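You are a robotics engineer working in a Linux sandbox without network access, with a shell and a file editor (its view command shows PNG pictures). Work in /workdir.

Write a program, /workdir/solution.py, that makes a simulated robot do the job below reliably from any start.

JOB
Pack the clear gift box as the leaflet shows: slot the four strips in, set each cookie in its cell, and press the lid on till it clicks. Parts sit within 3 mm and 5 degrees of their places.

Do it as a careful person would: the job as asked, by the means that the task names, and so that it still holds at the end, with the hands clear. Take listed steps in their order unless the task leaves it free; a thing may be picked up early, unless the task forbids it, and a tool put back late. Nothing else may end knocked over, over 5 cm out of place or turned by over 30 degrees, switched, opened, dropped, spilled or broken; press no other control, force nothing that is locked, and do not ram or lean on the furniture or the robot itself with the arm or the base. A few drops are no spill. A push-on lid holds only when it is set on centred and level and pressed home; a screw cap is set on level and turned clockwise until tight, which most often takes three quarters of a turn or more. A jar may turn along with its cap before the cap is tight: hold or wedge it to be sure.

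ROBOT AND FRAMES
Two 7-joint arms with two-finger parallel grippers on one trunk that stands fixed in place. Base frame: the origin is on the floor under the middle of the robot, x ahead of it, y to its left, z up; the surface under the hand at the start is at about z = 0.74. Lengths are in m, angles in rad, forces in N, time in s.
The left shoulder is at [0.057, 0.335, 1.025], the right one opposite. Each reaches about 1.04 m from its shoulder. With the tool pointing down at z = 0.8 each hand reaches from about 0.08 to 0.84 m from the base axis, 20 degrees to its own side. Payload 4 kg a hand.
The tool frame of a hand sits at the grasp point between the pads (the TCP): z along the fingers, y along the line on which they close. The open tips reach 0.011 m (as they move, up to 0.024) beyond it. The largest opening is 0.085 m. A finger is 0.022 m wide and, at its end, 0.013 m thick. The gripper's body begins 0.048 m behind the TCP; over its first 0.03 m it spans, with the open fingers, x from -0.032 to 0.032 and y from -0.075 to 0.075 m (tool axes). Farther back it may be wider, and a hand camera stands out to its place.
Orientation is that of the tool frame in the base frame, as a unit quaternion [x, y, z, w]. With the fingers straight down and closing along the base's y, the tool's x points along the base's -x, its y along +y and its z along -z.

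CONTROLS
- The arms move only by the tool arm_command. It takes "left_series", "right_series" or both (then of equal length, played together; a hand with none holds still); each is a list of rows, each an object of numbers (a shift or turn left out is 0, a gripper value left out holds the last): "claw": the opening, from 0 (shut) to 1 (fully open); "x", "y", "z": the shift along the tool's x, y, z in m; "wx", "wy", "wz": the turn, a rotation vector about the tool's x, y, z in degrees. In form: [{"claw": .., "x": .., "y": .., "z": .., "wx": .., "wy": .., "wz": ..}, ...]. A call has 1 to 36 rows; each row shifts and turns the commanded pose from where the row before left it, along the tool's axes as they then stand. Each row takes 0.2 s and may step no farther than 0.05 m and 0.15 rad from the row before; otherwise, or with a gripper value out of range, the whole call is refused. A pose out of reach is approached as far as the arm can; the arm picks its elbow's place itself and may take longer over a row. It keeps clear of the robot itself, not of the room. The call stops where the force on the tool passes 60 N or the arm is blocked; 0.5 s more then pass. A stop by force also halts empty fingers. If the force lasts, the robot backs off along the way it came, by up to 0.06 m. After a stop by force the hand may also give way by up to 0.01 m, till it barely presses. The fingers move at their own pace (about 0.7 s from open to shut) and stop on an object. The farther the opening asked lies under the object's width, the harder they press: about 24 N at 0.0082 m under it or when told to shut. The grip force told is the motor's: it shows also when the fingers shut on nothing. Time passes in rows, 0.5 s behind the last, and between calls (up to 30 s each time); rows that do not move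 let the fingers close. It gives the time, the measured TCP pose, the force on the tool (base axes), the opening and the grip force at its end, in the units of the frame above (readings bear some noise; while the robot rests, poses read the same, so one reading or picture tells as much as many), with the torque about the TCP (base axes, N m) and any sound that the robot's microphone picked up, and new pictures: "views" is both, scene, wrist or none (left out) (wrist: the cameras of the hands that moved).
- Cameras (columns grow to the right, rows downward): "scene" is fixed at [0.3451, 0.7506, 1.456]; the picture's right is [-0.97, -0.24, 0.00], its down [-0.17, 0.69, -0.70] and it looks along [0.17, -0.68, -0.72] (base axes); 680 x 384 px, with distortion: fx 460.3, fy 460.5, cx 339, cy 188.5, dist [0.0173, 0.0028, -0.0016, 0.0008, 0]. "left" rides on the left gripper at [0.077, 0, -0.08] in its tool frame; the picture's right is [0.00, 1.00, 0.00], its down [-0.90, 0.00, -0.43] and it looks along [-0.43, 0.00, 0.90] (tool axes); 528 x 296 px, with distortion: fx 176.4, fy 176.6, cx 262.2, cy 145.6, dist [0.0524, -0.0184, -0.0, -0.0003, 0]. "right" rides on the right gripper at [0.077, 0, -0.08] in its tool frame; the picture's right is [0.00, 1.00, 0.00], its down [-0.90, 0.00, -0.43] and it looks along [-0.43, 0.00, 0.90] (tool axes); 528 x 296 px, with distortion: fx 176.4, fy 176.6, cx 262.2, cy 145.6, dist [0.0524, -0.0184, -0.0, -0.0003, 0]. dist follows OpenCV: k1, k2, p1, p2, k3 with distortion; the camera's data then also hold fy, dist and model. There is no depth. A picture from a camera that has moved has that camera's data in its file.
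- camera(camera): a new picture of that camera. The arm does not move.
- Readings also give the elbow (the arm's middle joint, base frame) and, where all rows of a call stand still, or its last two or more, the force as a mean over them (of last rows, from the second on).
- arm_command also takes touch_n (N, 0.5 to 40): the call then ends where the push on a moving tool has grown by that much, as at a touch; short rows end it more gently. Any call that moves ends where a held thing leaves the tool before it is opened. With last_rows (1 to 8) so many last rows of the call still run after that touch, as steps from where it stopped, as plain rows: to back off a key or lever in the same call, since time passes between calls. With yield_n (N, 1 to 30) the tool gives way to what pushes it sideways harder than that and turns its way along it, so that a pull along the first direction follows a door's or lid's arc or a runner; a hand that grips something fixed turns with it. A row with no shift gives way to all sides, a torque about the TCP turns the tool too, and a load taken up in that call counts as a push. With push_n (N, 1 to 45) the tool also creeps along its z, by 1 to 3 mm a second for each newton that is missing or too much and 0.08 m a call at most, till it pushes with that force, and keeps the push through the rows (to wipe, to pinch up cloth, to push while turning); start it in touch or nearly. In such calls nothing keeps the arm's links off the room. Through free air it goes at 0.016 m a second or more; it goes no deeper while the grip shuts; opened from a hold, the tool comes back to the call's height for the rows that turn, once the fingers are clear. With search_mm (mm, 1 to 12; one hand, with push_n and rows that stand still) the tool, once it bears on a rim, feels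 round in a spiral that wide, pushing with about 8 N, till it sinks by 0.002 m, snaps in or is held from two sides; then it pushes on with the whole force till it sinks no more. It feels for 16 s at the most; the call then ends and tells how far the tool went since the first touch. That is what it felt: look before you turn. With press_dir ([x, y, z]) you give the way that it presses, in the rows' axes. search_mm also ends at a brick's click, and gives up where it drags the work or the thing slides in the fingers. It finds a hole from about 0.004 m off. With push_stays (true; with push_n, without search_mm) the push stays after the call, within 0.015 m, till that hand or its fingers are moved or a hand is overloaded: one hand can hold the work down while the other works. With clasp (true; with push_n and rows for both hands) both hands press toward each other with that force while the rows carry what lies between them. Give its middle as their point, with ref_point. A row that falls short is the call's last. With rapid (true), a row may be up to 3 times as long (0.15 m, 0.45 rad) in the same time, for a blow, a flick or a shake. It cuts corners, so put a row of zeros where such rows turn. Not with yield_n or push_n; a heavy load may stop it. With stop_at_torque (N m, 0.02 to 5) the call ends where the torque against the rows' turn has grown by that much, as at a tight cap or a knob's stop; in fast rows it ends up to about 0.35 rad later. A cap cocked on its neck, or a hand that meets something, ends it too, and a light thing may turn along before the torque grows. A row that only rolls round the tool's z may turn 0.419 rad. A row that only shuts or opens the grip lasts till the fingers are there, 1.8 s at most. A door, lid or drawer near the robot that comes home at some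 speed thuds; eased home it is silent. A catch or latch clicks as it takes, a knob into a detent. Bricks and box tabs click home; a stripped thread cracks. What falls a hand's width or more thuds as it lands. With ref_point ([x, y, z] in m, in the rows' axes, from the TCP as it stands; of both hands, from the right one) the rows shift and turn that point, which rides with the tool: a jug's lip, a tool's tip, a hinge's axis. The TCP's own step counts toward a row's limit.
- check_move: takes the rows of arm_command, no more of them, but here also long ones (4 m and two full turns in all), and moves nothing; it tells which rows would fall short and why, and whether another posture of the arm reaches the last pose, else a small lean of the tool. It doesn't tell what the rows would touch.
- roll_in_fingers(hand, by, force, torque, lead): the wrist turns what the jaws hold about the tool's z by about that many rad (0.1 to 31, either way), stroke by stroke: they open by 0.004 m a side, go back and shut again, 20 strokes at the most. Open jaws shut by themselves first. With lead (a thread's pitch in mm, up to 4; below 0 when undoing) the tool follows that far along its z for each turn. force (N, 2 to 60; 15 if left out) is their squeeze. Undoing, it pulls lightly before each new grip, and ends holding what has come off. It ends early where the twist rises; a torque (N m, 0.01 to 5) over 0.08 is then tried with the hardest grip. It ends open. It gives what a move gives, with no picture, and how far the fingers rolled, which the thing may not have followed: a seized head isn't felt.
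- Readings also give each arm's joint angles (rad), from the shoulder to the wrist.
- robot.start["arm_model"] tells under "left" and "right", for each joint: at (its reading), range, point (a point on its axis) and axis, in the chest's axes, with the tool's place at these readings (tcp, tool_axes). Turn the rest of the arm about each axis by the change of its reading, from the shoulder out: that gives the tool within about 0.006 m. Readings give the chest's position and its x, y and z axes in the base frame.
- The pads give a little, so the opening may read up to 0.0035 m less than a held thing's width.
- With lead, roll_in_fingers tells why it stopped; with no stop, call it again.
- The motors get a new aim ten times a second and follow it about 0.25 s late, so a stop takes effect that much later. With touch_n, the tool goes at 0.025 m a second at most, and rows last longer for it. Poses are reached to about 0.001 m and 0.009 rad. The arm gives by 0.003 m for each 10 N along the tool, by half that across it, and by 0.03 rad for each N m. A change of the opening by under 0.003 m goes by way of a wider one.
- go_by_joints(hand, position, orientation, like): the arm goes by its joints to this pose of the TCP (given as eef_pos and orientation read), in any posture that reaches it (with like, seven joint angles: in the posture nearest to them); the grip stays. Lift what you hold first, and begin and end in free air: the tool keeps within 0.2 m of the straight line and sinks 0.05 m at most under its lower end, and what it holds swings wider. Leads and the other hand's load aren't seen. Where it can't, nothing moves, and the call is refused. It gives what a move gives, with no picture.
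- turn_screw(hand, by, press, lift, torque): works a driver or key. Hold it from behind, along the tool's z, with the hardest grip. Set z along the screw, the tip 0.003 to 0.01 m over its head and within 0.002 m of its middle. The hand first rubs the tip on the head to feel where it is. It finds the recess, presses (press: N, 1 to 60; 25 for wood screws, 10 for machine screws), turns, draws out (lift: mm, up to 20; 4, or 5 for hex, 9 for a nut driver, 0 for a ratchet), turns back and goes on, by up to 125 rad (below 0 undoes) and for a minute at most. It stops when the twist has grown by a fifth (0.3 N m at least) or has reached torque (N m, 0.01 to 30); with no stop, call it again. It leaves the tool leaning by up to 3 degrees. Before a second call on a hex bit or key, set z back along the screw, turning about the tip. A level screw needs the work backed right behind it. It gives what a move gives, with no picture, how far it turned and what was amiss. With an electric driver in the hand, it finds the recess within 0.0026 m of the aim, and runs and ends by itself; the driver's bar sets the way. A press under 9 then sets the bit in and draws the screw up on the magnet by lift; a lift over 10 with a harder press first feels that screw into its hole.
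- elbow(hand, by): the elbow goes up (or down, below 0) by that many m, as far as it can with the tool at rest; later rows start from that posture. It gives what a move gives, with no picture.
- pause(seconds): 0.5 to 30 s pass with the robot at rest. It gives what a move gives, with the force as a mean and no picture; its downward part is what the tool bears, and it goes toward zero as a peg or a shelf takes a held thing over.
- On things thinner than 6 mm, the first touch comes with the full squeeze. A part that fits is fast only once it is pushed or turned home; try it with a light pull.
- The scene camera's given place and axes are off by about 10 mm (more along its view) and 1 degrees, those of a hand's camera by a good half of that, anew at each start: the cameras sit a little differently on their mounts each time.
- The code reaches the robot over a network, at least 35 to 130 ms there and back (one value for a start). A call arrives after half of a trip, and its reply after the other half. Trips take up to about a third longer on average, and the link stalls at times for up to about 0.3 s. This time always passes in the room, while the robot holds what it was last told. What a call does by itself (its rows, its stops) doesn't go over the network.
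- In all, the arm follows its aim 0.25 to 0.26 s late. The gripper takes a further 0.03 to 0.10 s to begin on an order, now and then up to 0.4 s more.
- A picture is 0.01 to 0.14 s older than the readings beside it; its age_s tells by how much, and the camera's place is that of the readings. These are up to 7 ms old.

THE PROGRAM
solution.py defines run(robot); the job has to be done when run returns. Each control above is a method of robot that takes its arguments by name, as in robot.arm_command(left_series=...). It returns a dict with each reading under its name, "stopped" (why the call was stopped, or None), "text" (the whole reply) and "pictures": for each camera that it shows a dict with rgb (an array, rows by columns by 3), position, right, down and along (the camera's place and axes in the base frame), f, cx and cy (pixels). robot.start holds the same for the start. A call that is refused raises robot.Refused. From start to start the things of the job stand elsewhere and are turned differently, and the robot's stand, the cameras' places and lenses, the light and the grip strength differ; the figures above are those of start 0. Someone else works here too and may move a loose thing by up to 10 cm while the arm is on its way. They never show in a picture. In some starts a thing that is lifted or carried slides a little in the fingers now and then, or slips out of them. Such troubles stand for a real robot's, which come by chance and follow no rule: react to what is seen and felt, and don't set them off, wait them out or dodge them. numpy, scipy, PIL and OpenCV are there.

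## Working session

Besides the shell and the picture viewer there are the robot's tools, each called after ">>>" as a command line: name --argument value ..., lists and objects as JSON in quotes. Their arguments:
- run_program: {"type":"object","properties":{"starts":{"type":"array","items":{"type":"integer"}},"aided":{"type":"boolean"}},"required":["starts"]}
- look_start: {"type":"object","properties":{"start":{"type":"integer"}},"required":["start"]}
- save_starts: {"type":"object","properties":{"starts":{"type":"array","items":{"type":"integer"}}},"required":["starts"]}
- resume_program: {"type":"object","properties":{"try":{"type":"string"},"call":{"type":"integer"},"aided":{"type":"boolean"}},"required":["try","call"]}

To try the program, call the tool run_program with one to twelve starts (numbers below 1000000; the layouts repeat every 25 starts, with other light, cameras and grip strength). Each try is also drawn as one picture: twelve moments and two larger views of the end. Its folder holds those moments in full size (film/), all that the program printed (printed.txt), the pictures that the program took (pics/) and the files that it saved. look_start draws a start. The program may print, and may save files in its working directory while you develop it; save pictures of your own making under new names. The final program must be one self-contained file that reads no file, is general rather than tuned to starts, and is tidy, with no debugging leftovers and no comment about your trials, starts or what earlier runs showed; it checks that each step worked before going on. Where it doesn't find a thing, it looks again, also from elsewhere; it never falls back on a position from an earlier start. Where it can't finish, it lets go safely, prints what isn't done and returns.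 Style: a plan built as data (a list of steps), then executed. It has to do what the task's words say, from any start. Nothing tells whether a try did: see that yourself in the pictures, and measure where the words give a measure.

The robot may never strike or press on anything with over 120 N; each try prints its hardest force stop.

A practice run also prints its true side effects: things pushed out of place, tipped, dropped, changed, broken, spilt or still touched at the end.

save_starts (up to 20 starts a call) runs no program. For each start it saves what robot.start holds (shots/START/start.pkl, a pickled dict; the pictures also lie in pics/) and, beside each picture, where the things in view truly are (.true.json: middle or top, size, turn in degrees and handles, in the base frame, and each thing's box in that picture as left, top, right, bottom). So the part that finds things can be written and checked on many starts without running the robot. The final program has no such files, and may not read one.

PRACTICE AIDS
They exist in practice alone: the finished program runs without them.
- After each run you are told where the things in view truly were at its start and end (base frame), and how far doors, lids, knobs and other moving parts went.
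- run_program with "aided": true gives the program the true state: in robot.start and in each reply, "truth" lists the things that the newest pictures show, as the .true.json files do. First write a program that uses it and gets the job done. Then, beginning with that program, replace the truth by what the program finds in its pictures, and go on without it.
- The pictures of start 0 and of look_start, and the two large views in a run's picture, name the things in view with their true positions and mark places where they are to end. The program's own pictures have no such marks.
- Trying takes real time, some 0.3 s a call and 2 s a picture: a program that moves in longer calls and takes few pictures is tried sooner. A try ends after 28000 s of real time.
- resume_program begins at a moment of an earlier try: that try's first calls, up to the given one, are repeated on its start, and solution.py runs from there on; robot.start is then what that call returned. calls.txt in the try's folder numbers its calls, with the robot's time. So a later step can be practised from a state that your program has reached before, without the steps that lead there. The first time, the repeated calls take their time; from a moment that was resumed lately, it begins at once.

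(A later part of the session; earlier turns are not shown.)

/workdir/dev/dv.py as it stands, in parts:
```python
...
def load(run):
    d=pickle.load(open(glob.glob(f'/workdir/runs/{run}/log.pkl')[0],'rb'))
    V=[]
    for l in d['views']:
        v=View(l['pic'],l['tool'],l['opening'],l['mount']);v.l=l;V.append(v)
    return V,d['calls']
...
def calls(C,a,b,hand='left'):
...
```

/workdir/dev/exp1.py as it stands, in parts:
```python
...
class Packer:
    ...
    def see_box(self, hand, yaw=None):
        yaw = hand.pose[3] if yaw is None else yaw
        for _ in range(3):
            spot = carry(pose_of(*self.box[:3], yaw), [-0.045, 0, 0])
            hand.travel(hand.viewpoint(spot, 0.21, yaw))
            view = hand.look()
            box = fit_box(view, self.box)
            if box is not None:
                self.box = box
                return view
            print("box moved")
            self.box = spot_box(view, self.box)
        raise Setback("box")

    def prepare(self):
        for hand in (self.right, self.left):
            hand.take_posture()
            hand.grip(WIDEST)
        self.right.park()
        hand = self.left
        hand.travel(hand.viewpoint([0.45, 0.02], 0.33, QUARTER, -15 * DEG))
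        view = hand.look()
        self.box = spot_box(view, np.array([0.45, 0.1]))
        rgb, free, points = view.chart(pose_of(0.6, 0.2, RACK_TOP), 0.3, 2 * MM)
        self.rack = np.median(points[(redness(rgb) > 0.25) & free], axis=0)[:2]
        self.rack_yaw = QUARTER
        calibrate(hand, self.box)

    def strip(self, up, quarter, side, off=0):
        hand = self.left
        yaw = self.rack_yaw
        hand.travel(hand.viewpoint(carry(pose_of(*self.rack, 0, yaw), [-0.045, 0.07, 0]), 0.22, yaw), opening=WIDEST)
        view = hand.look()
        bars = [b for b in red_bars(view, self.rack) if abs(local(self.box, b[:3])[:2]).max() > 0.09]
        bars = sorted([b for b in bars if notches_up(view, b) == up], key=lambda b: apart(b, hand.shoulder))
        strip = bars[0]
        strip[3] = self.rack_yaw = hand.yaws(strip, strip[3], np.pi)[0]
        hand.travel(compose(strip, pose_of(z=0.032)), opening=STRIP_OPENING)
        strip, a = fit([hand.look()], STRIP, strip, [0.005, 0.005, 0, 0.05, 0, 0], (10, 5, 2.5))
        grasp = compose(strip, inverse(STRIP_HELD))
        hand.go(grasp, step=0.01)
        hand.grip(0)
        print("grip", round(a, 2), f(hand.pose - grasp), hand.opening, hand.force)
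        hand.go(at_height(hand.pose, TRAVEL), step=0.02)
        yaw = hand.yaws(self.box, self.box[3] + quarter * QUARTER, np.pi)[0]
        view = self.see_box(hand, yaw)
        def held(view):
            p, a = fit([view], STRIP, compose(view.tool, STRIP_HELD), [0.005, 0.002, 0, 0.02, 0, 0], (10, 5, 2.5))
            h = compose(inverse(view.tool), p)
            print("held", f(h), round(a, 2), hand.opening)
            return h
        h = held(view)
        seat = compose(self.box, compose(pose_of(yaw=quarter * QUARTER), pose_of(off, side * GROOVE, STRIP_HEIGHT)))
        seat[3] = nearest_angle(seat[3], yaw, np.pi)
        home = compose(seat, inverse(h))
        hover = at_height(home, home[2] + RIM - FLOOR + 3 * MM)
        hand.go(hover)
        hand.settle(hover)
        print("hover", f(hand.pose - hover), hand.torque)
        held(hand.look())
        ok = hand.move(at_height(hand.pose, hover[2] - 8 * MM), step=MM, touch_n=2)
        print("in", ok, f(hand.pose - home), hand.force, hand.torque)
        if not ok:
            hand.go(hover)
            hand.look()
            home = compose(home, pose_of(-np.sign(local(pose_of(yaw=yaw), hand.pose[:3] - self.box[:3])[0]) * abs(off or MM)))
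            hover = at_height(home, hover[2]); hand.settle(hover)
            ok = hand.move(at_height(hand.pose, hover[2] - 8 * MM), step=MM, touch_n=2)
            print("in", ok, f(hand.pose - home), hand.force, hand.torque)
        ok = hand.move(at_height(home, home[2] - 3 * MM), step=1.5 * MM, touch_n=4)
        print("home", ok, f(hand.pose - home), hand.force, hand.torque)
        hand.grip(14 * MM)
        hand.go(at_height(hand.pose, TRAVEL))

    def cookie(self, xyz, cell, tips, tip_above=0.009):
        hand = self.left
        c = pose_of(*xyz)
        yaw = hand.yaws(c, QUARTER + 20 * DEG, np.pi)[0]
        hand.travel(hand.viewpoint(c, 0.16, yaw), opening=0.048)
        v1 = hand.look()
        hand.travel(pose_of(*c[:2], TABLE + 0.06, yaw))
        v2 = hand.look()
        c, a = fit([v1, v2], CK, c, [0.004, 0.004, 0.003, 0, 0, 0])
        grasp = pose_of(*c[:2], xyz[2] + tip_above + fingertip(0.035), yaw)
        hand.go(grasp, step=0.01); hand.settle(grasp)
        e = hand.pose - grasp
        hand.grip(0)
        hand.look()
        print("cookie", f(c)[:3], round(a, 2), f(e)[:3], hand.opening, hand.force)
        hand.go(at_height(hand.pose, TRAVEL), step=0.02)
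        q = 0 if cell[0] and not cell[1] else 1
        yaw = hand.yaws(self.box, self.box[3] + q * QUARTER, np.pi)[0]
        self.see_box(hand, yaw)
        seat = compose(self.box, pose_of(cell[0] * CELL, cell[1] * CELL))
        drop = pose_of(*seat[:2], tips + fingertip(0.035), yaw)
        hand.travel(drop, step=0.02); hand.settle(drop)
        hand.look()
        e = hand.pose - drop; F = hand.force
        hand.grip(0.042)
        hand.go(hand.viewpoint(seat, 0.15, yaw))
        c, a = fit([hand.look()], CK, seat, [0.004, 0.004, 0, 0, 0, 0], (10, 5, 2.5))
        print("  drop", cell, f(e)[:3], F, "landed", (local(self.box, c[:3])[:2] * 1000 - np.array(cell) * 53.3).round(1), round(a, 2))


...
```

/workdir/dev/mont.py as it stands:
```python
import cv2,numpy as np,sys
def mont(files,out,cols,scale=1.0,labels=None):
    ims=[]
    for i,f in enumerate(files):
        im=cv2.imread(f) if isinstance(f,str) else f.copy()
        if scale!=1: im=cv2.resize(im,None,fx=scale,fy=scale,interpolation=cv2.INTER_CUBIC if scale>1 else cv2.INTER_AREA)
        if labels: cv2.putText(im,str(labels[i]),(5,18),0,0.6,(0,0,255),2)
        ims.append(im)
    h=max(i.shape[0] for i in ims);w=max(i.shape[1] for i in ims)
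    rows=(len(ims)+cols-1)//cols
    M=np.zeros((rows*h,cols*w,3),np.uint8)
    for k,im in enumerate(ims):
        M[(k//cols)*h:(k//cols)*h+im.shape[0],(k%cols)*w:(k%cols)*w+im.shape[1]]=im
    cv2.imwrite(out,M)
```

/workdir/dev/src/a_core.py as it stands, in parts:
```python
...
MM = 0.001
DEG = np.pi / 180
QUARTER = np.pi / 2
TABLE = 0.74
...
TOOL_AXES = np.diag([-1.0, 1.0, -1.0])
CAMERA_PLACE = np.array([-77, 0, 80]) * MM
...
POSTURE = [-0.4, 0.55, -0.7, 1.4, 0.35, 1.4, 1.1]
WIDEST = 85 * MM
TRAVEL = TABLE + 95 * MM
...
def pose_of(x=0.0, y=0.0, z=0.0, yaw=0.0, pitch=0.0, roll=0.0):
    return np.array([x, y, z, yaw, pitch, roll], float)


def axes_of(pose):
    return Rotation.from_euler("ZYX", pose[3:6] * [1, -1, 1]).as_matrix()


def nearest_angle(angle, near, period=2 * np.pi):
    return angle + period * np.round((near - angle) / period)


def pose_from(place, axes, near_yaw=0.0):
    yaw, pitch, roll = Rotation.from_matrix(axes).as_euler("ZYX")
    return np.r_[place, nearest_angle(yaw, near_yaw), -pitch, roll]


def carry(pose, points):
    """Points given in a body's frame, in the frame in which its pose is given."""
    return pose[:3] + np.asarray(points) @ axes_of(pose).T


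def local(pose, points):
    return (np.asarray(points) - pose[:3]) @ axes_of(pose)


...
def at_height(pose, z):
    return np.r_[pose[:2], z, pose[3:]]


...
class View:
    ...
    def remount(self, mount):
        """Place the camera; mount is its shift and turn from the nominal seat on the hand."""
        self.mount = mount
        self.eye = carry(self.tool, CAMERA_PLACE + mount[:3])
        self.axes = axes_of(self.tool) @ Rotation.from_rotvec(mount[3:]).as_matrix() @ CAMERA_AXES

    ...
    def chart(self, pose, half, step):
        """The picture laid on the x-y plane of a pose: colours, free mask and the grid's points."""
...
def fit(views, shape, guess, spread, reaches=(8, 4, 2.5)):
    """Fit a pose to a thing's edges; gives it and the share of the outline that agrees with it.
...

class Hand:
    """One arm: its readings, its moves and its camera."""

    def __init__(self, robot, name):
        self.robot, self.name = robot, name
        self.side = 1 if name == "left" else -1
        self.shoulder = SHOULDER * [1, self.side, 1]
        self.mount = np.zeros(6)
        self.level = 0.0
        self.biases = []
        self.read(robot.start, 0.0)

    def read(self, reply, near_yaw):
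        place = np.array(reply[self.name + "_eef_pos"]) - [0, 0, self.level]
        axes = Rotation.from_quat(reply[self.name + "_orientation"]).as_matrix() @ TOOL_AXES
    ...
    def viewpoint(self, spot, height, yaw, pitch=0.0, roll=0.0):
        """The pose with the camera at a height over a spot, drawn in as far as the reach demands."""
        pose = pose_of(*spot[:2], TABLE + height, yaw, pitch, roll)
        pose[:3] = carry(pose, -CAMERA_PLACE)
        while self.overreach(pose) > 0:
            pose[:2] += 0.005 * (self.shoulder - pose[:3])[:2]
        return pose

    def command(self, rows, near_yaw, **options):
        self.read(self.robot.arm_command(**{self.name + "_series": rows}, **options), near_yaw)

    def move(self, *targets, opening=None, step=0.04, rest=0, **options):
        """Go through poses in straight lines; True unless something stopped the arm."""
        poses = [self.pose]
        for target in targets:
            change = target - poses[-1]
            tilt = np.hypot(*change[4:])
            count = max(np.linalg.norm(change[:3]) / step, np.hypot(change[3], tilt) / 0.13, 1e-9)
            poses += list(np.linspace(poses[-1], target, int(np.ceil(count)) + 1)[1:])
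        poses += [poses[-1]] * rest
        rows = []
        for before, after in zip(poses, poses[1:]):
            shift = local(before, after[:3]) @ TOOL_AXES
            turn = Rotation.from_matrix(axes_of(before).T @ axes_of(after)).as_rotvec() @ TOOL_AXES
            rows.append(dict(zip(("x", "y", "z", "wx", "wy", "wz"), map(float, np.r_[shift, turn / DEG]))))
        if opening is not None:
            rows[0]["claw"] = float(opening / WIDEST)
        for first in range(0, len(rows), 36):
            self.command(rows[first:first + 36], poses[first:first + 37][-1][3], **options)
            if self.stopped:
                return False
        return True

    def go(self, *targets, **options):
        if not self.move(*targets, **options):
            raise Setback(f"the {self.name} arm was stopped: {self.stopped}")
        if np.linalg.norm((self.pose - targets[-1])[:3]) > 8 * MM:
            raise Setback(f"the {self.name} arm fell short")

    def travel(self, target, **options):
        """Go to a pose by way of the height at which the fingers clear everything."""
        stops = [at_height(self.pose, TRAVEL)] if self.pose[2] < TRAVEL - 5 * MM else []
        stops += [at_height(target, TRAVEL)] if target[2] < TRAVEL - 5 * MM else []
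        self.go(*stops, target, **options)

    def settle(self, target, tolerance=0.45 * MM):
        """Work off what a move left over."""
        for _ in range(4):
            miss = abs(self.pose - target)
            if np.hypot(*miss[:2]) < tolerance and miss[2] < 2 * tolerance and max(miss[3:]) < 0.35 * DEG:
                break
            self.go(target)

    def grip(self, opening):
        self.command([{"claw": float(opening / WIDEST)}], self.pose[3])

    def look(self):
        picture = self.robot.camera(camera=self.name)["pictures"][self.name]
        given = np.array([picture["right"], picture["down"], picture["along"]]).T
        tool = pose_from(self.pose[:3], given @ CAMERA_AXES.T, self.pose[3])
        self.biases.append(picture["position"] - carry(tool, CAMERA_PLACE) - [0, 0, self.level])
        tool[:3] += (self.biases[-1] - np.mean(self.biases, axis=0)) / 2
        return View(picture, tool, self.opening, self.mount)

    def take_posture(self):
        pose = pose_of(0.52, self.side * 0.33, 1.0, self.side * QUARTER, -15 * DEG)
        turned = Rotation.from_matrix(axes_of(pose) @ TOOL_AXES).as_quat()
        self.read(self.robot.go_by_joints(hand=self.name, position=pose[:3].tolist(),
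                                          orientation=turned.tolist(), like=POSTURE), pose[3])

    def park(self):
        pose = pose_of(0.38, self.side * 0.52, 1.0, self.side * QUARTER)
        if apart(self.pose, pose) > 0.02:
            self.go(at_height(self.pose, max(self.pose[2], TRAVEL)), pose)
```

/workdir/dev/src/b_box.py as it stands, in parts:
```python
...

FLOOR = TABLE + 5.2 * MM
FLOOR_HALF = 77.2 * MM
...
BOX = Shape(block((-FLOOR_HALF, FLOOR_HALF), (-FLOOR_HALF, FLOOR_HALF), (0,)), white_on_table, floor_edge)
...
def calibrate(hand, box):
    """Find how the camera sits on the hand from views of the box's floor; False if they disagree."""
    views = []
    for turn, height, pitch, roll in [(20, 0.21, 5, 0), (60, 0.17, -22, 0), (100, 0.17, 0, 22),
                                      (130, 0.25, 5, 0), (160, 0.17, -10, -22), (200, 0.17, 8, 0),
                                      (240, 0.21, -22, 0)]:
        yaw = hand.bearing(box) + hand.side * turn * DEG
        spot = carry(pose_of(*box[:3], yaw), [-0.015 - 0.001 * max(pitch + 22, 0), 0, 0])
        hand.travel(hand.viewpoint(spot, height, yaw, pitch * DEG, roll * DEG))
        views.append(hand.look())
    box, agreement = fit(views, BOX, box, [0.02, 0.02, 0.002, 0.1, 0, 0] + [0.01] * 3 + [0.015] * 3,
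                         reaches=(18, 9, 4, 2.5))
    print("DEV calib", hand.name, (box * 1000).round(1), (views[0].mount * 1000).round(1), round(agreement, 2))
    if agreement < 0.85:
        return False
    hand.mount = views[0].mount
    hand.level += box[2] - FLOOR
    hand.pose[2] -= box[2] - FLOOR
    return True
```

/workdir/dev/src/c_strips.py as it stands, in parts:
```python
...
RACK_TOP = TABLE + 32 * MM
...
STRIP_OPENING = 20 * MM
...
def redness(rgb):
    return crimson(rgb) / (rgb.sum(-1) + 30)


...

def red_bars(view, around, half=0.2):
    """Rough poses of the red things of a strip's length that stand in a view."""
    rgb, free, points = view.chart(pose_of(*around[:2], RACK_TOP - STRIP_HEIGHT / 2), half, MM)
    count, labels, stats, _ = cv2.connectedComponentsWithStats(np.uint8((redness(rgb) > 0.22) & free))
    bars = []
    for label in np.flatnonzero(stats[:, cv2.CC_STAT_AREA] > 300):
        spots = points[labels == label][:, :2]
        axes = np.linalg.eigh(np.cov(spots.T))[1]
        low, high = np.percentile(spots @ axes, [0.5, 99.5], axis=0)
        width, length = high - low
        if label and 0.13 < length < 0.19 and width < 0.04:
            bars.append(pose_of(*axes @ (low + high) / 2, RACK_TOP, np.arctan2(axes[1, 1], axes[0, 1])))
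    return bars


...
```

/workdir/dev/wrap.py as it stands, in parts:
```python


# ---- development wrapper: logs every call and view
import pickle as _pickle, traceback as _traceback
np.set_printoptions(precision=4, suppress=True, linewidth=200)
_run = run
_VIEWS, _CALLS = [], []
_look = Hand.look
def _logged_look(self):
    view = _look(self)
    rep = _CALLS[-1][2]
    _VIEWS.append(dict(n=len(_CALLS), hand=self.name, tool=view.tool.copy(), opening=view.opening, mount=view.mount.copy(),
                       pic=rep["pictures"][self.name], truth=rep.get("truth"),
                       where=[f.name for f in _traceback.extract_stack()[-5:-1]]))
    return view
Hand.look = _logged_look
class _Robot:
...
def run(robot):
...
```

```bash
cd /workdir/dev; python - <<'E'
from dv import *
V,C=load('013_start0')
m=np.array([-3.2,-1.7,-2.7,0,3.8,-15.1])*1e-3
box=pose_of(0.4524,0.1186,0.7439,0.0552)
rows=[];cmd=np.zeros(3)
for v in V:
    n,k,r=C[v.l['n']-2];pic=v.l['pic']
    R=Rotation.from_quat(r['left_orientation']).as_matrix()@TOOL_AXES;p=np.array(r['left_eef_pos'])
    for row in k['left_series']: cmd=cmd+R@TOOL_AXES@[row.get(c,0) for c in 'xyz']
    v.tool[:3]=pic['position']-axes_of(v.tool)@CAMERA_PLACE;v.remount(m)
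    b,a=fit([v],BOX,box,[.01,.01,.01,.1,0,0],(4,2.5))
    true=v.tool[:3]-(b-box)[:3]
    rows.append(np.r_[true-cmd,p-true,v.tool[:3]-true,v.tool[3:]/DEG/1000,pose_from(p,R,1.5)[3:]/DEG/1000,b[3]/DEG/1000]*1000)
rows=np.array(rows)
for i in range(5):
    R=rows[16*i:16*i+16];print('wander',R[:,:3].std(0).round(2),'d1',np.diff(R[:,:3],axis=0).std(0).round(2),'tcp noise',R[:,3:6].std(0).round(2),'cam noise',R[:,6:9].std(0).round(2),'ang cam',R[:,9:12].std(0).round(2),'tcp-cam',(R[:,12:15]-R[:,9:12]).std(0).round(2),'boxyaw',R[:,15].std().round(3))
print((rows[:32,:3]-rows[:,:3].mean(0)).round(1).T);print(rows[:32,3:6].round(1).T);print(rows[48:64,9:15].round(2).T)
E
```

```text
wander [0.04 0.03 0.32] d1 [0.04 0.05 0.48] tcp noise [0.08 0.15 0.05] cam noise [0.05 0.11 0.05] ang cam [0.01 0.   0.01] tcp-cam [0.01 0.   0.01] boxyaw 0.006
wander [0.15 0.52 0.5 ] d1 [0.21 0.51 0.45] tcp noise [0.09 0.08 0.06] cam noise [0.08 0.07 0.09] ang cam [0.01 0.01 0.01] tcp-cam [0.04 0.06 0.01] boxyaw 0.01
wander [0.36 0.44 0.48] d1 [0.49 0.51 0.74] tcp noise [0.17 0.09 0.1 ] cam noise [0.07 0.07 0.11] ang cam [0.01 0.01 0.02] tcp-cam [0.03 0.04 0.02] boxyaw 0.012
wander [0.13 0.47 0.05] d1 [0.17 0.53 0.07] tcp noise [0.08 0.06 0.14] cam noise [0.09 0.06 0.1 ] ang cam [0.01 0.01 0.01] tcp-cam [0.01 0.01 0.01] boxyaw 0.018
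wander [0.61 0.47 1.06] d1 [0.77 0.49 0.93] tcp noise [0.21 0.15 0.18] cam noise [0.14 0.14 0.14] ang cam [0.02 0.01 0.05] tcp-cam [0.03 0.03 0.06] boxyaw 0.011
[[ 0.1 -0.  -0.   0.   0.   0.  -0.   0.  -0.   0.1  0.   0.1  0.1  0.1  0.1  0.1  0.3  0.   0.  -0.2  0.2 -0.2  0.1 -0.2 -0.1 -0.1 -0.1 -0.2 -0.2 -0.2  0.  -0.2]
 [-0.5 -0.6 -0.5 -0.6 -0.5 -0.5 -0.5 -0.6 -0.5 -0.6 -0.5 -0.5 -0.5 -0.5 -0.5 -0.5 -0.9 -0.5  0.1  0.4 -0.   0.5  0.   0.5  1.1  0.4  1.   0.4  1.   0.4 -0.1  0.5]
 [ 0.1  0.8 -0.  -0.2  0.  -0.3  0.  -0.2  0.   0.9  0.  -0.2  0.1 -0.2  0.1 -0.2 -0.2 -0.2 -0.3 -0.2 -0.1 -0.2 -0.1 -0.2 -0.2 -0.1  0.9  0.9  0.8 -0.1  0.9  0.9]]
[[-0.  -0.1 -0.1 -0.2 -0.2 -0.2 -0.2 -0.2 -0.2  0.1 -0.2 -0.3 -0.2 -0.2 -0.2 -0.2  0.1 -0.1 -0.  -0.2 -0.2 -0.2 -0.  -0.2 -0.2 -0.1  0.  -0.  -0.   0.1 -0.  -0.2]
 [-0.  -0.   0.1  0.1  0.1  0.   0.1  0.1  0.1  0.1 -0.3 -0.3 -0.3 -0.3 -0.3 -0.3  0.2  0.2  0.1  0.1  0.1  0.   0.2  0.   0.   0.1 -0.  -0.  -0.   0.1  0.1 -0.1]
 [ 0.3  0.2  0.3  0.3  0.3  0.3  0.3  0.3  0.3  0.3  0.2  0.2  0.2  0.2  0.2  0.2  0.3  0.4  0.4  0.2  0.2  0.3  0.3  0.4  0.4  0.4  0.2  0.3  0.3  0.4  0.3  0.3]]
[[ 93.09  93.09  93.09  93.09  93.09  93.08  93.08  93.08  93.08  93.08  93.08  93.07  93.08  93.1   93.11  93.11]
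 [-10.04 -10.05 -10.04 -10.04 -10.04 -10.04 -10.04 -10.04 -10.04 -10.04 -10.04 -10.04 -10.04 -10.04 -10.01 -10.02]
 [ -0.23  -0.24  -0.24  -0.24  -0.24  -0.25  -0.24  -0.25  -0.25  -0.25  -0.25  -0.25  -0.25  -0.24  -0.26  -0.24]
 [ 93.07  93.07  93.07  93.07  93.07  93.07  93.07  93.07  93.07  93.07  93.07  93.07  93.07  93.07  93.07  93.07]
 [ -9.99  -9.99  -9.99  -9.99  -9.99  -9.99  -9.99  -9.99  -9.99  -9.99  -9.99  -9.99  -9.99  -9.99  -9.99  -9.99]
 [ -0.3   -0.3   -0.3   -0.3   -0.3   -0.3   -0.3   -0.3   -0.3   -0.3   -0.3   -0.3   -0.3   -0.3   -0.3   -0.3 ]]
```

```bash
cd /workdir/dev; python - <<'E'
from dv import *
np.set_printoptions(precision=1,linewidth=250)
o=pickle.load(open('../runs/012_start3/wander.pkl','rb'))
for k in ['z0.05','z1','z4x1','z20','z20x1','z4touch']:
    P=o[k];print(k);e=P[:,:3]*1000-[450,120,860];e[:,2]+=np.cumsum(P[:,6])*1000
    for r in e.T: print(' '.join('%4.1f'%x for x in r))
V,C=load('013_start0')
P=np.array([r['left_eef_pos'] for n,k,r in C[3:] if 'left_eef_pos' in r])*1000
for i in range(5):
    print(i)
    for r in (P[16*i:16*i+16]-P[0].round()).T: print(' '.join('%5.1f'%x for x in r))
print(P[0])
E
```

```text
z0.05
-0.7 -0.7 -0.9 -0.1 -0.2 -0.2  0.2  0.1  0.2  0.2  0.3  0.3  0.3  0.2  0.2  0.2  0.2  0.2  1.1  1.0 -0.1  0.0  0.0  0.0  0.0  0.0  0.0  0.0 -0.1 -0.1
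 0.8  0.8 -0.5 -0.8 -0.7 -0.7 -0.8 -0.8 -1.0 -1.0  0.3  0.2  0.2 -1.0 -0.9 -0.9 -0.9 -0.9 -1.0 -1.0 -0.8 -0.8 -0.9 -0.9 -0.8 -0.8 -0.9 -0.9 -1.1 -1.0
 1.1  1.0  1.2  0.0  0.2  0.1  0.9  0.8 -0.2 -0.1  0.2  0.2  0.2  0.0 -0.1 -0.1 -0.1 -0.1  0.1  0.0  0.2  0.1  0.2  0.1  0.2  0.1  0.2  0.1  1.2  1.0
z1
-0.4 -0.3 -0.4 -0.3  0.8 -0.3  0.5  0.5 -0.2  0.4  0.0 -0.1  0.0  0.0 -0.2 -0.2 -0.9 -0.6 -0.5  0.4  0.4  0.2  0.1  0.1  0.1  0.1  0.1  0.1  0.2 -0.1
-0.6 -0.8 -0.8 -0.8 -1.3 -1.0  0.0 -0.3  0.2 -0.1 -0.1 -0.1  0.0 -0.1 -1.0 -1.2  0.1 -0.2 -0.1 -0.5 -0.5 -0.6 -0.6 -0.6 -0.6 -0.6 -0.6 -0.6 -0.5 -0.7
 0.2  0.4  0.2  0.5  0.3  0.5  0.4  0.3  0.3  1.1  0.9  0.9  0.9  0.9  0.9  1.1  0.6  1.1  0.7  1.3  0.7  0.9  0.7 -0.2  0.8 -0.2  0.8 -0.2 -0.3  0.5
z4x1
 0.7  0.1 -0.1  0.0 -0.3  0.5 -0.7  0.5  0.2  0.1 -0.3 -0.1 -0.4 -0.3 -0.3  0.8  0.1  0.1 -0.1  0.9  0.4  0.2  0.2  0.1  0.3  0.0 -0.2  0.7 -0.6  0.0
-0.4 -0.5 -0.3 -0.3 -0.4 -0.5 -0.2 -0.3 -0.7 -0.7 -0.8 -0.7 -0.7 -0.8 -0.6 -1.0 -0.7 -0.7 -0.5 -0.7 -0.7 -0.8 -0.7 -0.4 -0.8 -1.4 -1.3 -0.5 -0.6 -0.8
 0.7  1.1  0.3  1.3  0.2  0.1  0.5  0.1  0.5  1.1  0.5  0.7  1.3  0.3  0.8  0.4  0.6  1.5  0.3  0.7  0.4  0.0  0.8  0.6  0.7  0.5  0.2  1.1 -0.1  1.5
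z20
-0.1 -0.5 -0.9 -0.3 -0.8 -0.9 -0.6 -0.5  1.3  1.6  1.0  0.8  1.0  0.5  0.2  0.4  0.9 -1.3 -1.3 -1.9 -1.1 -0.8  0.2 -0.4 -0.2 -0.8  0.3  0.1  0.0  0.5
 0.3  0.4  0.4 -1.1 -1.7 -1.5 -0.2  0.1 -1.1 -1.6 -1.0  0.1 -0.1 -0.1  0.1  0.2  0.5  1.1  1.4 -0.3  0.2  0.2  0.4 -0.6  0.7  0.7 -0.7 -1.6 -2.1 -1.1
 1.2  1.4  1.3  0.4  0.3  1.3  0.0  1.2  0.8  0.1  0.1  1.4 -0.2  1.2 -0.2  0.9 -0.1  0.2  0.8  0.8  0.7  0.4 -0.2  0.3  0.7  0.6  1.2  0.1  0.0  0.2
z20x1
-0.4 -0.1  0.4  0.3  0.0  0.4  0.4  0.6 -0.5  0.0 -0.1 -0.3 -0.4 -0.1  0.1  1.0  0.0  0.2 -0.2  0.3  0.5  0.2  0.0 -0.4  0.1  0.5 -0.1 -0.1 -0.7 -0.2
-0.6  0.6 -0.5 -0.1 -0.3 -0.9 -0.6  0.1 -0.6 -0.6  0.4 -0.8 -0.6 -0.7 -1.2 -0.8 -0.9 -1.2 -0.1 -0.7 -0.3 -0.5 -0.3 -0.3 -0.5 -0.6 -0.9  0.3  0.0 -0.7
 0.5  0.4  0.8  1.2 -0.1  0.5  0.8  1.2  1.0  0.2  0.1  0.1  0.9  0.5  0.9  1.5  0.4  0.7 -0.2  0.5  0.0  0.5  0.4  1.0  0.3  0.2  0.4  0.1  1.6  0.2
z4touch
-0.2 -0.2  0.5  1.0  1.2  1.0  0.4  0.0  0.0  0.4 -0.2 -0.4 -0.1  0.4 -0.4 -0.4 -1.2  0.0  0.1  0.2  0.1  0.9  0.1 -0.4 -0.3  0.3  0.4  0.4  0.4  0.1
-0.9 -0.6  0.3  0.0 -0.3 -0.5 -0.3 -0.1 -0.5 -0.4 -0.1 -1.0 -0.3 -1.5 -1.4 -1.1 -0.8  0.0 -0.3 -0.1 -0.4 -0.7 -0.4 -0.1  0.0 -0.3 -0.4 -0.3 -0.2 -0.3
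 1.0  1.4  1.1  1.1  0.9  0.2  0.0 -0.1  0.2  0.7  0.4  1.0  0.6  0.5  0.8  0.7  0.3 -0.6 -0.9 -0.6 -0.3 -0.2 -0.2  0.3 -0.1  0.2 -0.2  0.5  0.8  1.2
0
 -0.4  -0.5  -0.6  -0.6  -0.6  -0.6  -0.6  -0.6  -0.6  -0.3  -0.6  -0.6  -0.6  -0.6  -0.6  -0.6
  0.0   0.0   0.1   0.1   0.1   0.1   0.1   0.1   0.1   0.1  -0.2  -0.2  -0.2  -0.2  -0.2  -0.2
  0.4   1.3   0.3   0.3   0.3   0.3   0.3   0.3   0.3   1.4   0.2   0.3   0.3   0.3   0.3   0.3
1
  0.0  -0.5  -0.4  -0.8  -0.4  -0.8  -0.3  -0.8  -0.7  -0.7  -0.5  -0.6  -0.6  -0.6  -0.4  -0.8
 -0.7   0.3   0.2   1.1   0.1   1.1   0.2   1.1   1.1   1.1   1.0   1.0   1.0   1.1   0.0   1.0
  0.5   0.4   0.5   0.3   0.5   0.4   0.6   0.5   0.6   0.6   1.5   1.5   1.5   0.5   1.6   1.5
2
 -0.4  -0.6  -1.1  -0.4  -0.3   0.2  -0.2   0.0  -0.8  -1.0  -0.5  -1.2  -0.8   0.0  -0.7   0.1
 -0.1   0.2  -0.4   0.7   0.7   1.1  -0.4   1.1  -0.3   0.1   0.3   1.2   0.7   1.0  -0.4   0.5
 -2.8   1.2  -3.9   0.0  -2.8   0.1  -2.7   0.5  -3.6   1.0  -2.8   0.4  -3.5   1.4  -3.5   0.5
3
  0.0  -0.3  -0.3  -0.3  -0.3   0.1   0.1   0.1   0.1   0.1   0.1   0.1   0.1  -0.1   0.1   0.0
  0.4   1.2   1.2   1.2   1.2   0.3   0.3   0.3   0.3   0.3   0.3   0.3   0.3   1.2   0.3   0.3
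  0.3   0.4   0.5   0.4   0.5   0.7   0.6   0.7   0.7   0.7   0.7   0.7   0.7   0.4   0.5   0.4
4
 -0.3  -0.6  -1.4  -1.9  -2.2  -1.9  -0.8  -1.3  -1.5  -0.7  -2.1  -1.5  -0.8  -0.4  -1.2  -1.7
 -2.6   1.0  -2.3   1.1  -2.6   1.2  -2.8   0.0  -2.6   1.1  -2.2   1.5  -3.0   0.5  -3.7   0.3
-19.5   1.7 -17.8   1.3 -18.8   0.1 -20.2  -2.2 -21.5  -0.4 -20.8   0.4 -19.7   1.0 -19.4   0.2
[449.6 151.  807.4]
```

```bash
cd /workdir/dev/src; python - <<'E'
s=open('a_core.py').read()
s=s.replace('''        self.read(robot.start, 0.0)

''','''        self.read(robot.start, 0.0)
        self.aim = self.pose.copy()

''')
old=s[s.index("    def move(self"):s.index("    def go(self")]
new='''    def move(self, *targets, opening=None, step=0.04, rest=1, **options):
        """Go through poses in straight lines; True unless something stopped the arm."""
        poses = [self.aim]
        for target in targets:
            change = target - poses[-1]
            tilt = np.hypot(*change[4:])
            count = max(np.linalg.norm(change[:3]) / step, np.hypot(change[3], tilt) / 0.13, 1e-9)
            poses += list(np.linspace(poses[-1], target, int(np.ceil(count)) + 1)[1:])
        poses += [poses[-1]] * rest
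        rows = [row_between(before, after) for before, after in zip(poses, poses[1:])]
        if opening is not None:
            rows[0]["claw"] = float(opening / WIDEST)
        for first in range(0, len(rows), 36):
            self.command(rows[first:first + 36], poses[first:first + 37][-1][3], **options)
            if self.stopped:
                break
        self.follow(np.array(poses))
        return not self.stopped

    def follow(self, path):
        """Keep track of the pose that the arm aims at, from which the next rows will count."""
        if self.stopped and "row's line" in self.stopped:
            path = np.linspace(path[:-1], path[1:], 30).reshape(-1, 6)
            self.aim = path[np.linalg.norm(path[:, :3] - self.pose[:3], axis=1).argmin()]
        elif self.stopped or np.linalg.norm((self.pose - path[-1])[:3]) > 8 * MM:
            self.aim = self.pose.copy()
        else:
            self.aim = path[-1] + (self.pose - path[-1]) * [0.2, 0.2, 0.2, 0.05, 0.05, 0.05]

'''
s=s.replace(old,new)
s=s.replace('''class Hand:
''','''def row_between(before, after):
    shift = local(before, after[:3]) @ TOOL_AXES
    turn = Rotation.from_matrix(axes_of(before).T @ axes_of(after)).as_rotvec() @ TOOL_AXES
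    return dict(zip(("x", "y", "z", "wx", "wy", "wz"), np.r_[shift, turn / DEG].tolist()))


class Hand:
''')
old=s[s.index("    def travel(self"):s.index("    def grip(self")]
new='''    def travel(self, target, **options):
        """Go to a pose by way of the height at which the fingers clear everything."""
        stops = [at_height(self.aim, TRAVEL)] if self.aim[2] < TRAVEL - 5 * MM else []
        stops += [at_height(target, TRAVEL)] if target[2] < TRAVEL - 5 * MM else []
        self.go(*stops, target, **options)

'''
s=s.replace(old,new)
s=s.replace('''like=POSTURE), pose[3])
''','''like=POSTURE), pose[3])
        self.aim = self.pose.copy()
''')
s=s.replace("self.go(at_height(self.pose, max(self.pose[2], TRAVEL)), pose)","self.travel(pose)")
open('a_core.py','w').write(s)
s=open('b_box.py').read()
s=s.replace("FLOOR = TABLE + 5.2 * MM","FLOOR = TABLE + 4 * MM").replace("    hand.pose[2] -= box[2] - FLOOR\n","    hand.pose[2] -= box[2] - FLOOR\n    hand.aim[2] -= box[2] - FLOOR\n")
open('b_box.py','w').write(s)
s=open('c_strips.py').read()
s=s.replace('''def red_bars(''','''def spot_rack(view, around, box, half=0.25):
    """The middle of the red strips outside the box, turned along them; None if there are none."""
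    rgb, free, points = view.chart(pose_of(*around[:2], RACK_TOP), half, 2 * MM)
    red = (redness(rgb) > 0.25) & free & (abs(local(box, points)[..., :2]).max(2) > 0.1)
    if red.sum() < 80:
        return None
    slopes = np.stack(np.gradient(cv2.GaussianBlur(np.float32(red), (0, 0), 1))).reshape(2, -1)
    along = np.linalg.eigh(slopes @ slopes.T)[1][:, 0]
    return pose_of(*np.median(points[red], axis=0), np.arctan2(along[1], along[0]))


def red_bars(''')
open('c_strips.py','w').write(s)
s=open('../exp1.py').read()
old=s[s.index("        rgb, free, points = view.chart(pose_of(0.6"):s.index("        calibrate(hand")]
s=s.replace(old,"        self.rack = spot_rack(view, np.array([0.62, 0.2]), self.box)\n")
old=s[s.index("        yaw = self.rack_yaw"):s.index("        view = hand.look()\n        bars")]
s=s.replace(old,'''        yaw = nearest_angle(self.rack[3], QUARTER, np.pi)
        hand.travel(hand.viewpoint(carry(pose_of(*self.rack[:3], yaw), [-0.05, 0.11, 0]), 0.22, yaw), opening=STRIP_OPENING)
''')
s=s.replace("strip[3] = self.rack_yaw = hand","strip[3] = hand").replace("        hand.settle(hover)\n","").replace("; hand.settle(hover)","; hand.go(hover)").replace("; hand.settle(grasp)","").replace("; hand.settle(drop)","")
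s=s.replace("hand.go(hover)\n        print(\"hover\"","hand.go(hover,step=0.02,rest=2)\n        print(\"hover\"").replace("at_height(hand.pose, hover[2] - 8 * MM)","at_height(hover, hover[2] - 8 * MM)").replace("at_height(hand.pose, TRAVEL)","at_height(hand.aim, TRAVEL)")
open('../exp1.py','w').write(s)
E
cd ..; cat src/*.py exp1.py wrap.py > ../solution.py
```

```text
(no output)
```

>>> run_program --starts '[0,1]' --aided true

```text
start 0: the program crashed; ended at 59 s after 38 calls; force stops 0; side effects: none; picture: runs/014_start0/film.png
truly, at the start (base frame, m): clear gift box middle [0.453, 0.119, 0.758], turned -87.0 degrees; red divider strip middle [0.632, 0.225, 0.76], turned -72.0 degrees; red divider strip middle [0.664, 0.235, 0.76], turned -72.0 degrees; red divider strip middle [0.695, 0.245, 0.76], turned -72.0 degrees; red divider strip middle [0.727, 0.255, 0.76], turned -72.0 degrees; white sugar cookie middle [0.371, -0.147, 0.753], turned -7.0 degrees; yellow pineapple cookie middle [0.556, -0.184, 0.753], turned 94.0 degrees; yellow pineapple cookie middle [0.568, -0.008, 0.757], turned -157.0 degrees; yellow pineapple cookie middle [0.686, 0.074, 0.753], turned -41.0 degrees; yellow pineapple cookie middle [0.622, 0.092, 0.753], turned 75.0 degrees; brown cocoa cookie middle [0.447, -0.039, 0.757], turned 90.0 degrees; brown cocoa cookie middle [0.435, -0.188, 0.753], turned -86.0 degrees; brown cocoa cookie middle [0.692, -0.021, 0.757], turned 144.0 degrees; brown cocoa cookie middle [0.78, -0.119, 0.753], turned -171.0 degrees; clear square lid middle [0.495, 0.342, 0.76], turned 2.0 degrees; blue grooved ring middle [0.533, -0.281, 0.765], turned -90.0 degrees
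truly, at the end (base frame, m): clear gift box middle [0.453, 0.119, 0.758], turned -86.0 degrees; red divider strip middle [0.631, 0.225, 0.76], turned -72.0 degrees; red divider strip middle [0.427, 0.116, 0.756], turned -86.0 degrees; red divider strip middle [0.694, 0.245, 0.76], turned -72.0 degrees; red divider strip middle [0.726, 0.255, 0.76], turned -72.0 degrees; white sugar cookie middle [0.371, -0.147, 0.753], turned -7.0 degrees; yellow pineapple cookie middle [0.556, -0.184, 0.753], turned 94.0 degrees; yellow pineapple cookie middle [0.568, -0.008, 0.757], turned -157.0 degrees; yellow pineapple cookie middle [0.686, 0.074, 0.753], turned -41.0 degrees; yellow pineapple cookie middle [0.622, 0.092, 0.753], turned 75.0 degrees; brown cocoa cookie middle [0.447, -0.039, 0.757], turned 90.0 degrees; brown cocoa cookie middle [0.435, -0.188, 0.753], turned -86.0 degrees; clear square lid middle [0.495, 0.342, 0.76], turned 2.0 degrees; wooden strip rack middle [0.679, 0.24, 0.749], turned -72.0 degrees; green dotted ring middle [0.447, -0.453, 0.765], turned -90.0 degrees; white guide ring middle [0.533, -0.453, 0.761], turned -90.0 degrees
DEV calib left [452.4 118.5 743.8  56.   -0.    0. ] [ -3.2  -1.7  -3.   -0.6   3.5 -14.7] 0.99
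DEV notch [0.12 0.01]
DEV notch [0.01 0.2 ]
DEV notch [0.01 0.21]
grip 0.97 [-0.  -0.3 -0.1 -0.1  0.   0. ] 0.003 [0.1 0.4 0.7]
held [ 0.3  0.2 -9.  -0.1 -0.   0. ] 0.74 0.003
hover [ 0.  -0.7  0.1  0.3  0.1 -0.1] [-0.02 -0.04  0.02]
held [ 0.2  0.1 -9.  -0.2 -0.  -0. ] 0.86 0.003
in True [ 0.8 -0.2 25.9  0.3  0.1 -0.1] [-0.1 -0.7  0.3] [ 0.   -0.01  0.03]
home False [ 0.6 -0.6 -0.4  0.3  0.1 -0.1] [-0.8 -1.4  0.6] [-0.03  0.02 -0.01]
DEV notch [0.01 0.2 ]
DEV notch [0.01 0.2 ]
Traceback (most recent call last):
  File "solution.py", line 639, in run
    _run(_Robot(robot))
    ~~~~^^^^^^^^^^^^^^^
  File "solution.py", line 605, in run
    P.strip(True, 1, 1); P.strip(True, 1, -1, 0.0016); P.strip(False, 0, 1); P.strip(False, 0, -1)
                         ~~~~~~~^^^^^^^^^^^^^^^^^^^^^
  File "solution.py", line 534, in strip
    strip = bars[0]
            ~~~~^^^
IndexError: list index out of range

start 1: the program ran to its end; ended at 206 s after 162 calls; force stops 0; side effects: none; picture: runs/014_start1/film.png
truly, at the start (base frame, m): clear gift box middle [0.358, -0.011, 0.758], turned -90.0 degrees; red divider strip middle [0.521, 0.102, 0.76], turned -76.0 degrees; red divider strip middle [0.553, 0.11, 0.76], turned -76.0 degrees; red divider strip middle [0.585, 0.118, 0.76], turned -76.0 degrees; red divider strip middle [0.617, 0.127, 0.76], turned -76.0 degrees; white sugar cookie middle [0.499, -0.011, 0.753], turned 19.0 degrees; yellow pineapple cookie middle [0.565, -0.187, 0.757], turned -25.0 degrees; yellow pineapple cookie middle [0.381, -0.21, 0.757], turned 165.0 degrees; yellow pineapple cookie middle [0.329, -0.327, 0.753], turned -138.0 degrees; yellow pineapple cookie middle [0.452, -0.181, 0.757], turned -130.0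 degrees; brown cocoa cookie middle [0.264, -0.259, 0.753], turned 110.0 degrees; brown cocoa cookie middle [0.725, -0.28, 0.753], turned -175.0 degrees; brown cocoa cookie middle [0.512, -0.331, 0.753], turned 151.0 degrees; brown cocoa cookie middle [0.636, -0.327, 0.753], turned -167.0 degrees; clear square lid middle [0.361, 0.188, 0.76], turned -96.0 degrees; wooden strip rack middle [0.569, 0.114, 0.749], turned -76.0 degrees
truly, at the end (base frame, m): clear gift box middle [0.357, 0.008, 0.758], turned -90.0 degrees; red divider strip middle [0.383, 0.009, 0.756], turned -90.0 degrees; red divider strip middle [0.33, 0.009, 0.756], turned -90.0 degrees; red divider strip middle [0.357, 0.035, 0.756], turned 0.0 degrees; red divider strip middle [0.356, -0.018, 0.756], turned 0.0 degrees; white sugar cookie middle [0.357, 0.005, 0.757], turned -3.0 degrees; yellow pineapple cookie middle [0.409, 0.003, 0.757], turned -129.0 degrees; yellow pineapple cookie middle [0.329, -0.327, 0.753], turned -138.0 degrees; yellow pineapple cookie middle [0.304, -0.05, 0.757], turned -148.0 degrees; brown cocoa cookie middle [0.409, 0.055, 0.757], turned 89.0 degrees; clear square lid middle [0.361, 0.188, 0.76], turned -96.0 degrees; yellow fluted disc middle [0.347, -0.517, 0.761], turned -90.0 degrees; yellow fluted disc middle [0.433, -0.517, 0.761], turned -90.0 degrees; green dotted ring middle [0.347, -0.603, 0.765], turned -90.0 degrees; cocoa dough round middle [0.413, 0.464, 0.758], turned -90.0 degrees; cocoa dough round middle [0.338, 0.464, 0.758], turned -90.0 degrees
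otch [0.13 0.01]
DEV notch [0.   0.18]
DEV notch [0.01 0.22]
grip 0.96 [-0.4 -0.   0.6  0.1  0.   0.2] 0.0029 [ 0.5 -0.8  0.8]
held [-0.1  0.  -9.   0.1 -0.   0. ] 0.61 0.0029
hover [-0.1  1.   0.6 -0.2 -0.1  0.1] [0.01 0.03 0.03]
held [-0.1  0.1 -9.   0.1 -0.  -0. ] 0.61 0.0029
in True [ 0.7  0.5 27.2 -0.2  0.   0.2] [ 0.7  0.5 -0.4] [0.01 0.01 0.03]
home False [-0.5  0.1  0.1 -0.2 -0.1  0.1] [1.4 0.3 0.6] [-0.02  0.03 -0.01]
DEV notch [0.01 0.01]
DEV notch [0.01 0.22]
DEV notch [0.01 0.22]
grip 0.99 [ 0.1 -0.4  0.1 -0.1 -0.1  0.1] 0.0031 [-0.3  0.1 -0.4]
held [ 0.2  0.  -9.  -0.  -0.   0. ] 0.63 0.0031
hover [ 0.5  0.2 -0.3 -0.2 -0.1  0.2] [-0.03  0.03 -0.03]
held [ 0.2 -0.  -9.   0.  -0.   0. ] 0.62 0.0031
in False [ 0.7  0.2 32.2 -0.2  0.   0.3] [-0.2 -0.1 -0.1] [-0.02 -0.02  0.02]
in True [ 0.8 -0.4 26.9 -0.2 -0.1  0.2] [-0.1  0.   0.7] [ 0.01 -0.02 -0.04]
home False [-0.3  0.2  0.2 -0.2  0.   0.3] [ 0.1 -0.2  0.3] [ 0.07 -0.01  0.01]
DEV notch [0.01 0.19]
DEV notch [0.01 0.23]
grip 0.88 [ 0.6 -0.  -0.6 -0.   0.2  0.5] 0.0028 [-0.4 -0.2 -0.5]
held [ 0.2  0.4 -9.   0.1 -0.   0. ] 0.91 0.0028
hover [-1.2  0.   1.  -0.2  0.2  0.1] [0.04 0.04 0.01]
held [ 0.1  0.4 -9.   0.2  0.  -0. ] 0.83 0.0028
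in True [-0.4  0.5 27.4 -0.2  0.2  0.1] [0.4 0.1 0. ] [ 0.03 -0.01  0.03]
home True [-0.2 -0.2 -0.4 -0.2  0.2  0.1] [ 0.2 -0.8  2.2] [ 0.01 -0.02 -0.01]
DEV notch [0.01 0.23]
grip 0.97 [ 0.6 -1.2 -0.9 -0.2  0.   0.3] 0.0029 [-0.8  0.4 -0.4]
held [ 1.2  0.4 -9.   0.1  0.  -0. ] 0.93 0.0029
hover [ 0.1  0.3  0.6  0.  -0.   0.1] [-0.02  0.06  0.01]
held [ 1.2  0.5 -9.   0.1  0.  -0. ] 0.94 0.0029
in True [-0.2 -0.  28.1  0.   0.  -0. ] [-0.5  0.2  0.8] [ 0.    0.   -0.01]
home False [-0.4 -0.3 -0.7  0.   0.1  0. ] [-0.4 -1.4  0.7] [0.01 0.06 0.  ]
cookie [498.2  -9.1 737.2] 0.47 [-0.8 -0.3  0.3] 0.0353 [-1.5 -0.7  0.1]
  drop (0, 0) [ 0.5 -0.3  0.8] [ 0.5  0.  -0.6] landed [ 0.2 -0.4] 0.35
cookie [ 263.8 -259.5  739.4] 0.84 [ 1.5  0.8 -0. ] 0.0346 [-0.5  0.5  1.4]
  drop (1, 1) [ 0.1 -1.5 -1.5] [-0.5  1.  -1.1] landed [-1.2 -1.9] 0.95
cookie [ 380.7 -210.1  743.7] 0.81 [ 0.5 -0.7  0.3] 0.0344 [ 0.5 -0.9  0.9]
  drop (1, 0) [-0.  -1.1 -1.5] [ 0.1 -0.5 -0.1] landed [-0.8 -0.8] 0.63
cookie [ 451.8 -181.1  743.5] 0.78 [ 0.7 -0.5  0.4] 0.0352 [-0.2 -0.1  0.5]
  drop (-1, -1) [ 0.6  0.3 -0.4] [-0.2  0.4 -0.4] landed [0.7 0.4] 0.73
cookie [ 456.4 -204.8  738.9] 0.21 [-0.1  0.1 -0.8] 0.0 [ 0.3  0.3 -0.8]
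  drop (0, 1) [-0.3 -1.2 -0.5] [-0.1  0.4 -0.9] landed [0.8 4.5] 0.11
```

```bash
cd /workdir/dev; cat >> dv.py <<'E'
def moves(C,skip=0.0015):
    """print whenever a truth entry appears at a place not seen before"""
    seen={}
    for i,(n,k,r) in enumerate(C):
        for t in r.get('truth') or []:
            c=np.array(t['centre']);L=seen.setdefault(t['name'],[])
            if not any(np.linalg.norm(c-o)<skip for o in L):
                if i>8 and any(w in t['name'] for w in('cookie','strip','box','lid')): print(i+1,t['name'][:12],t['centre'],t['yaw'],t['tilt'],end=' | ')
                L.append(c)
    print()
E
python - <<'E'
from dv import *
V,C=load('014_start1')
moves(C)
calls(C,146,162)
E
```

```text
16 wooden strip [0.569, 0.114, 0.749] -76.0 0 | 28 red divider  [0.553, 0.11, 0.815] -76.0 1 | 29 red divider  [0.351, 0.014, 0.85] -90.0 0 | 31 red divider  [0.331, -0.01, 0.791] -90.0 0 | 33 red divider  [0.331, -0.011, 0.783] -90.0 0 | 34 red divider  [0.331, -0.011, 0.756] -90.0 0 | 42 red divider  [0.519, 0.102, 0.76] -76.0 1 | 43 red divider  [0.52, 0.101, 0.814] -76.0 1 | 43 red divider  [0.583, 0.118, 0.76] -76.0 180 | 43 red divider  [0.615, 0.126, 0.76] -76.0 180 | 43 wooden strip [0.567, 0.114, 0.749] -76.0 0 | 44 red divider  [0.356, 0.022, 0.848] -90.0 0 | 46 red divider  [0.384, -0.009, 0.791] -90.0 1 | 48 red divider  [0.384, -0.009, 0.788] -90.0 0 | 51 red divider  [0.384, -0.011, 0.791] -90.0 0 | 52 red divider  [0.385, -0.011, 0.783] -90.0 0 | 53 red divider  [0.384, -0.01, 0.756] -90.0 0 | 62 red divider  [0.583, 0.117, 0.815] -76.0 179 | 63 red divider  [0.323, -0.008, 0.85] 0.0 180 | 65 red divider  [0.356, 0.017, 0.793] 0.0 180 | 67 red divider  [0.356, 0.017, 0.784] 0.0 180 | 68 red divider  [0.357, 0.017, 0.756] 0.0 180 | 77 red divider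  [0.616, 0.128, 0.814] -76.0 180 | 78 red divider  [0.322, -0.009, 0.852] 0.0 180 | 80 red divider  [0.356, -0.035, 0.792] 0.0 180 | 82 red divider  [0.356, -0.035, 0.785] 0.0 180 | 83 clear gift b [0.357, -0.009, 0.758] -90.0 0 | 83 red divider  [0.33, -0.009, 0.756] -90.0 0 | 83 red divider  [0.356, -0.036, 0.756] 0.0 180 | 94 white sugar  [0.498, -0.011, 0.816] 19.0 0 | 95 white sugar  [0.358, 0.022, 0.852] -2.0 0 | 97 white sugar  [0.357, -0.011, 0.774] -2.0 0 | 99 white sugar  [0.357, -0.011, 0.757] -2.0 0 | 109 brown cocoa  [0.263, -0.26, 0.816] 111.0 0 | 110 brown cocoa  [0.356, 0.024, 0.849] 91.0 1 | 112 brown cocoa  [0.41, 0.043, 0.78] 91.0 1 | 114 brown cocoa  [0.409, 0.042, 0.757] 89.0 0 | 124 yellow pinea [0.381, -0.21, 0.815] 165.0 0 | 125 yellow pinea [0.324, -0.01, 0.85] -125.0 0 | 127 yellow pinea [0.409, -0.01, 0.772] -125.0 0 | 129 yellow pinea [0.409, -0.01, 0.757] -129.0 0 | 139 yellow pinea [0.451, -0.18, 0.815] -130.0 0 | 140 yellow pinea [0.356, 0.024, 0.851] -150.0 0 | 142 yellow pinea [0.304, -0.061, 0.781] -150.0 0 | 144 yellow pinea [0.304, -0.061, 0.757] -148.0 0 | 160 clear gift b [0.357, 0.008, 0.758] -90.0 0 | 160 red divider  [0.383, 0.009, 0.756] -90.0 0 | 160 red divider  [0.33, 0.009, 0.756] -90.0 0 | 160 red divider  [0.357, 0.035, 0.756] 0.0 180 | 160 red divider  [0.356, -0.018, 0.756] 0.0 179 | 160 white sugar  [0.357, 0.005, 0.757] -3.0 0 | 160 yellow pinea [0.409, 0.003, 0.757] -129.0 0 | 160 yellow pinea [0.304, -0.05, 0.757] -148.0 0 | 160 brown cocoa  [0.409, 0.055, 0.757] 89.0 0 | 
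146 camera
147 arm_command 8 t 189.7 p [ 431.5 -136.   822.7] asked [ 127.7 -149.9   10.4] err [ 0.4 -1.2  2.4] [0.17 0.01 0.12] F [-0.5, -0.8, 0.0] [-0.04, 0.02, -0.01] 0.0486 
148 camera
149 arm_command 5 t 191.3 p [ 457.2 -207.8  799.2] asked [ 26.3 -72.1 -20.6] err [-0.6  0.3 -2.9] [ 0. -0. -0.] F [0.0, 0.5, -0.3] [0.01, -0.01, 0.02] 0.0486 
150 camera
151 arm_command 4 t 192.8 p [ 456.3 -204.7  771.2] asked [ -1.5   2.4 -27.8] err [ 0.6  0.7 -0.2] [ 0. -0. -0.] F [0.1, -0.7, 0.9] [-0.02, -0.01, 0.02] 0.0486 
152 arm_command 1 t 193.9 p [ 456.2 -204.7  771.2] asked [0. 0. 0.] err [-0.1  0.   0. ] [0. 0. 0.] F [0.3, 0.3, -0.8] [0.02, -0.04, 0.0] 0.0 
153 camera
154 arm_command 5 t 195.6 p [ 457.2 -204.9  834.7] asked [-0.1 -0.1 63.1] err [ 1.1 -0.1  0.4] [0. 0. 0.] F [-0.1, 0.1, 0.5] [-0.01, 0.04, 0.01] 0.0 
155 arm_command 8 t 198.0 p [359.2  21.  872.4] asked [-99.6 227.8  35.3] err [ 1.6 -1.9  2.4] [-0.08  0.22 -0.1 ] F [1.4, -1.5, -0.1] [0.0, 0.03, 0.01] 0.0 
156 camera
157 arm_command 7 t 200.1 p [356.6  42.9 792.5] asked [ -0.4  21.5 -77.5] err [-2.2  0.4 -2.4] [ 0.    0.01 -0.01] F [-0.1, 0.4, -0.9] [-0.01, 0.0, -0.01] 0.0 
158 camera
159 arm_command 1 t 201.3 p [356.7  42.9 792.6] asked [0. 0. 0.] err [0.1 0.  0.1] [-0.   -0.16  0.  ] F [0.0, 0.3, 0.4] [0.0, 0.0, 0.01] 0.042 
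160 arm_command 3 t 202.4 p [357.  121.6 810.4] asked [ 0.5 77.2 17.1] err [-0.2  1.5  0.7] [-0.16  0.01 -0.01] F [0.1, -0.1, 0.1] [0.0, 0.02, 0.02] 0.042 
161 camera
162 arm_command 13 t 205.7 p [ 378.9  520.  1001.5] asked [ 23.8 399.3 188.8] err [-1.9 -0.9  2.3] [-0.17 -0.16  0.3 ] F [-0.8, -0.2, 0.4] [0.02, -0.02, 0.03] 0.042 
```

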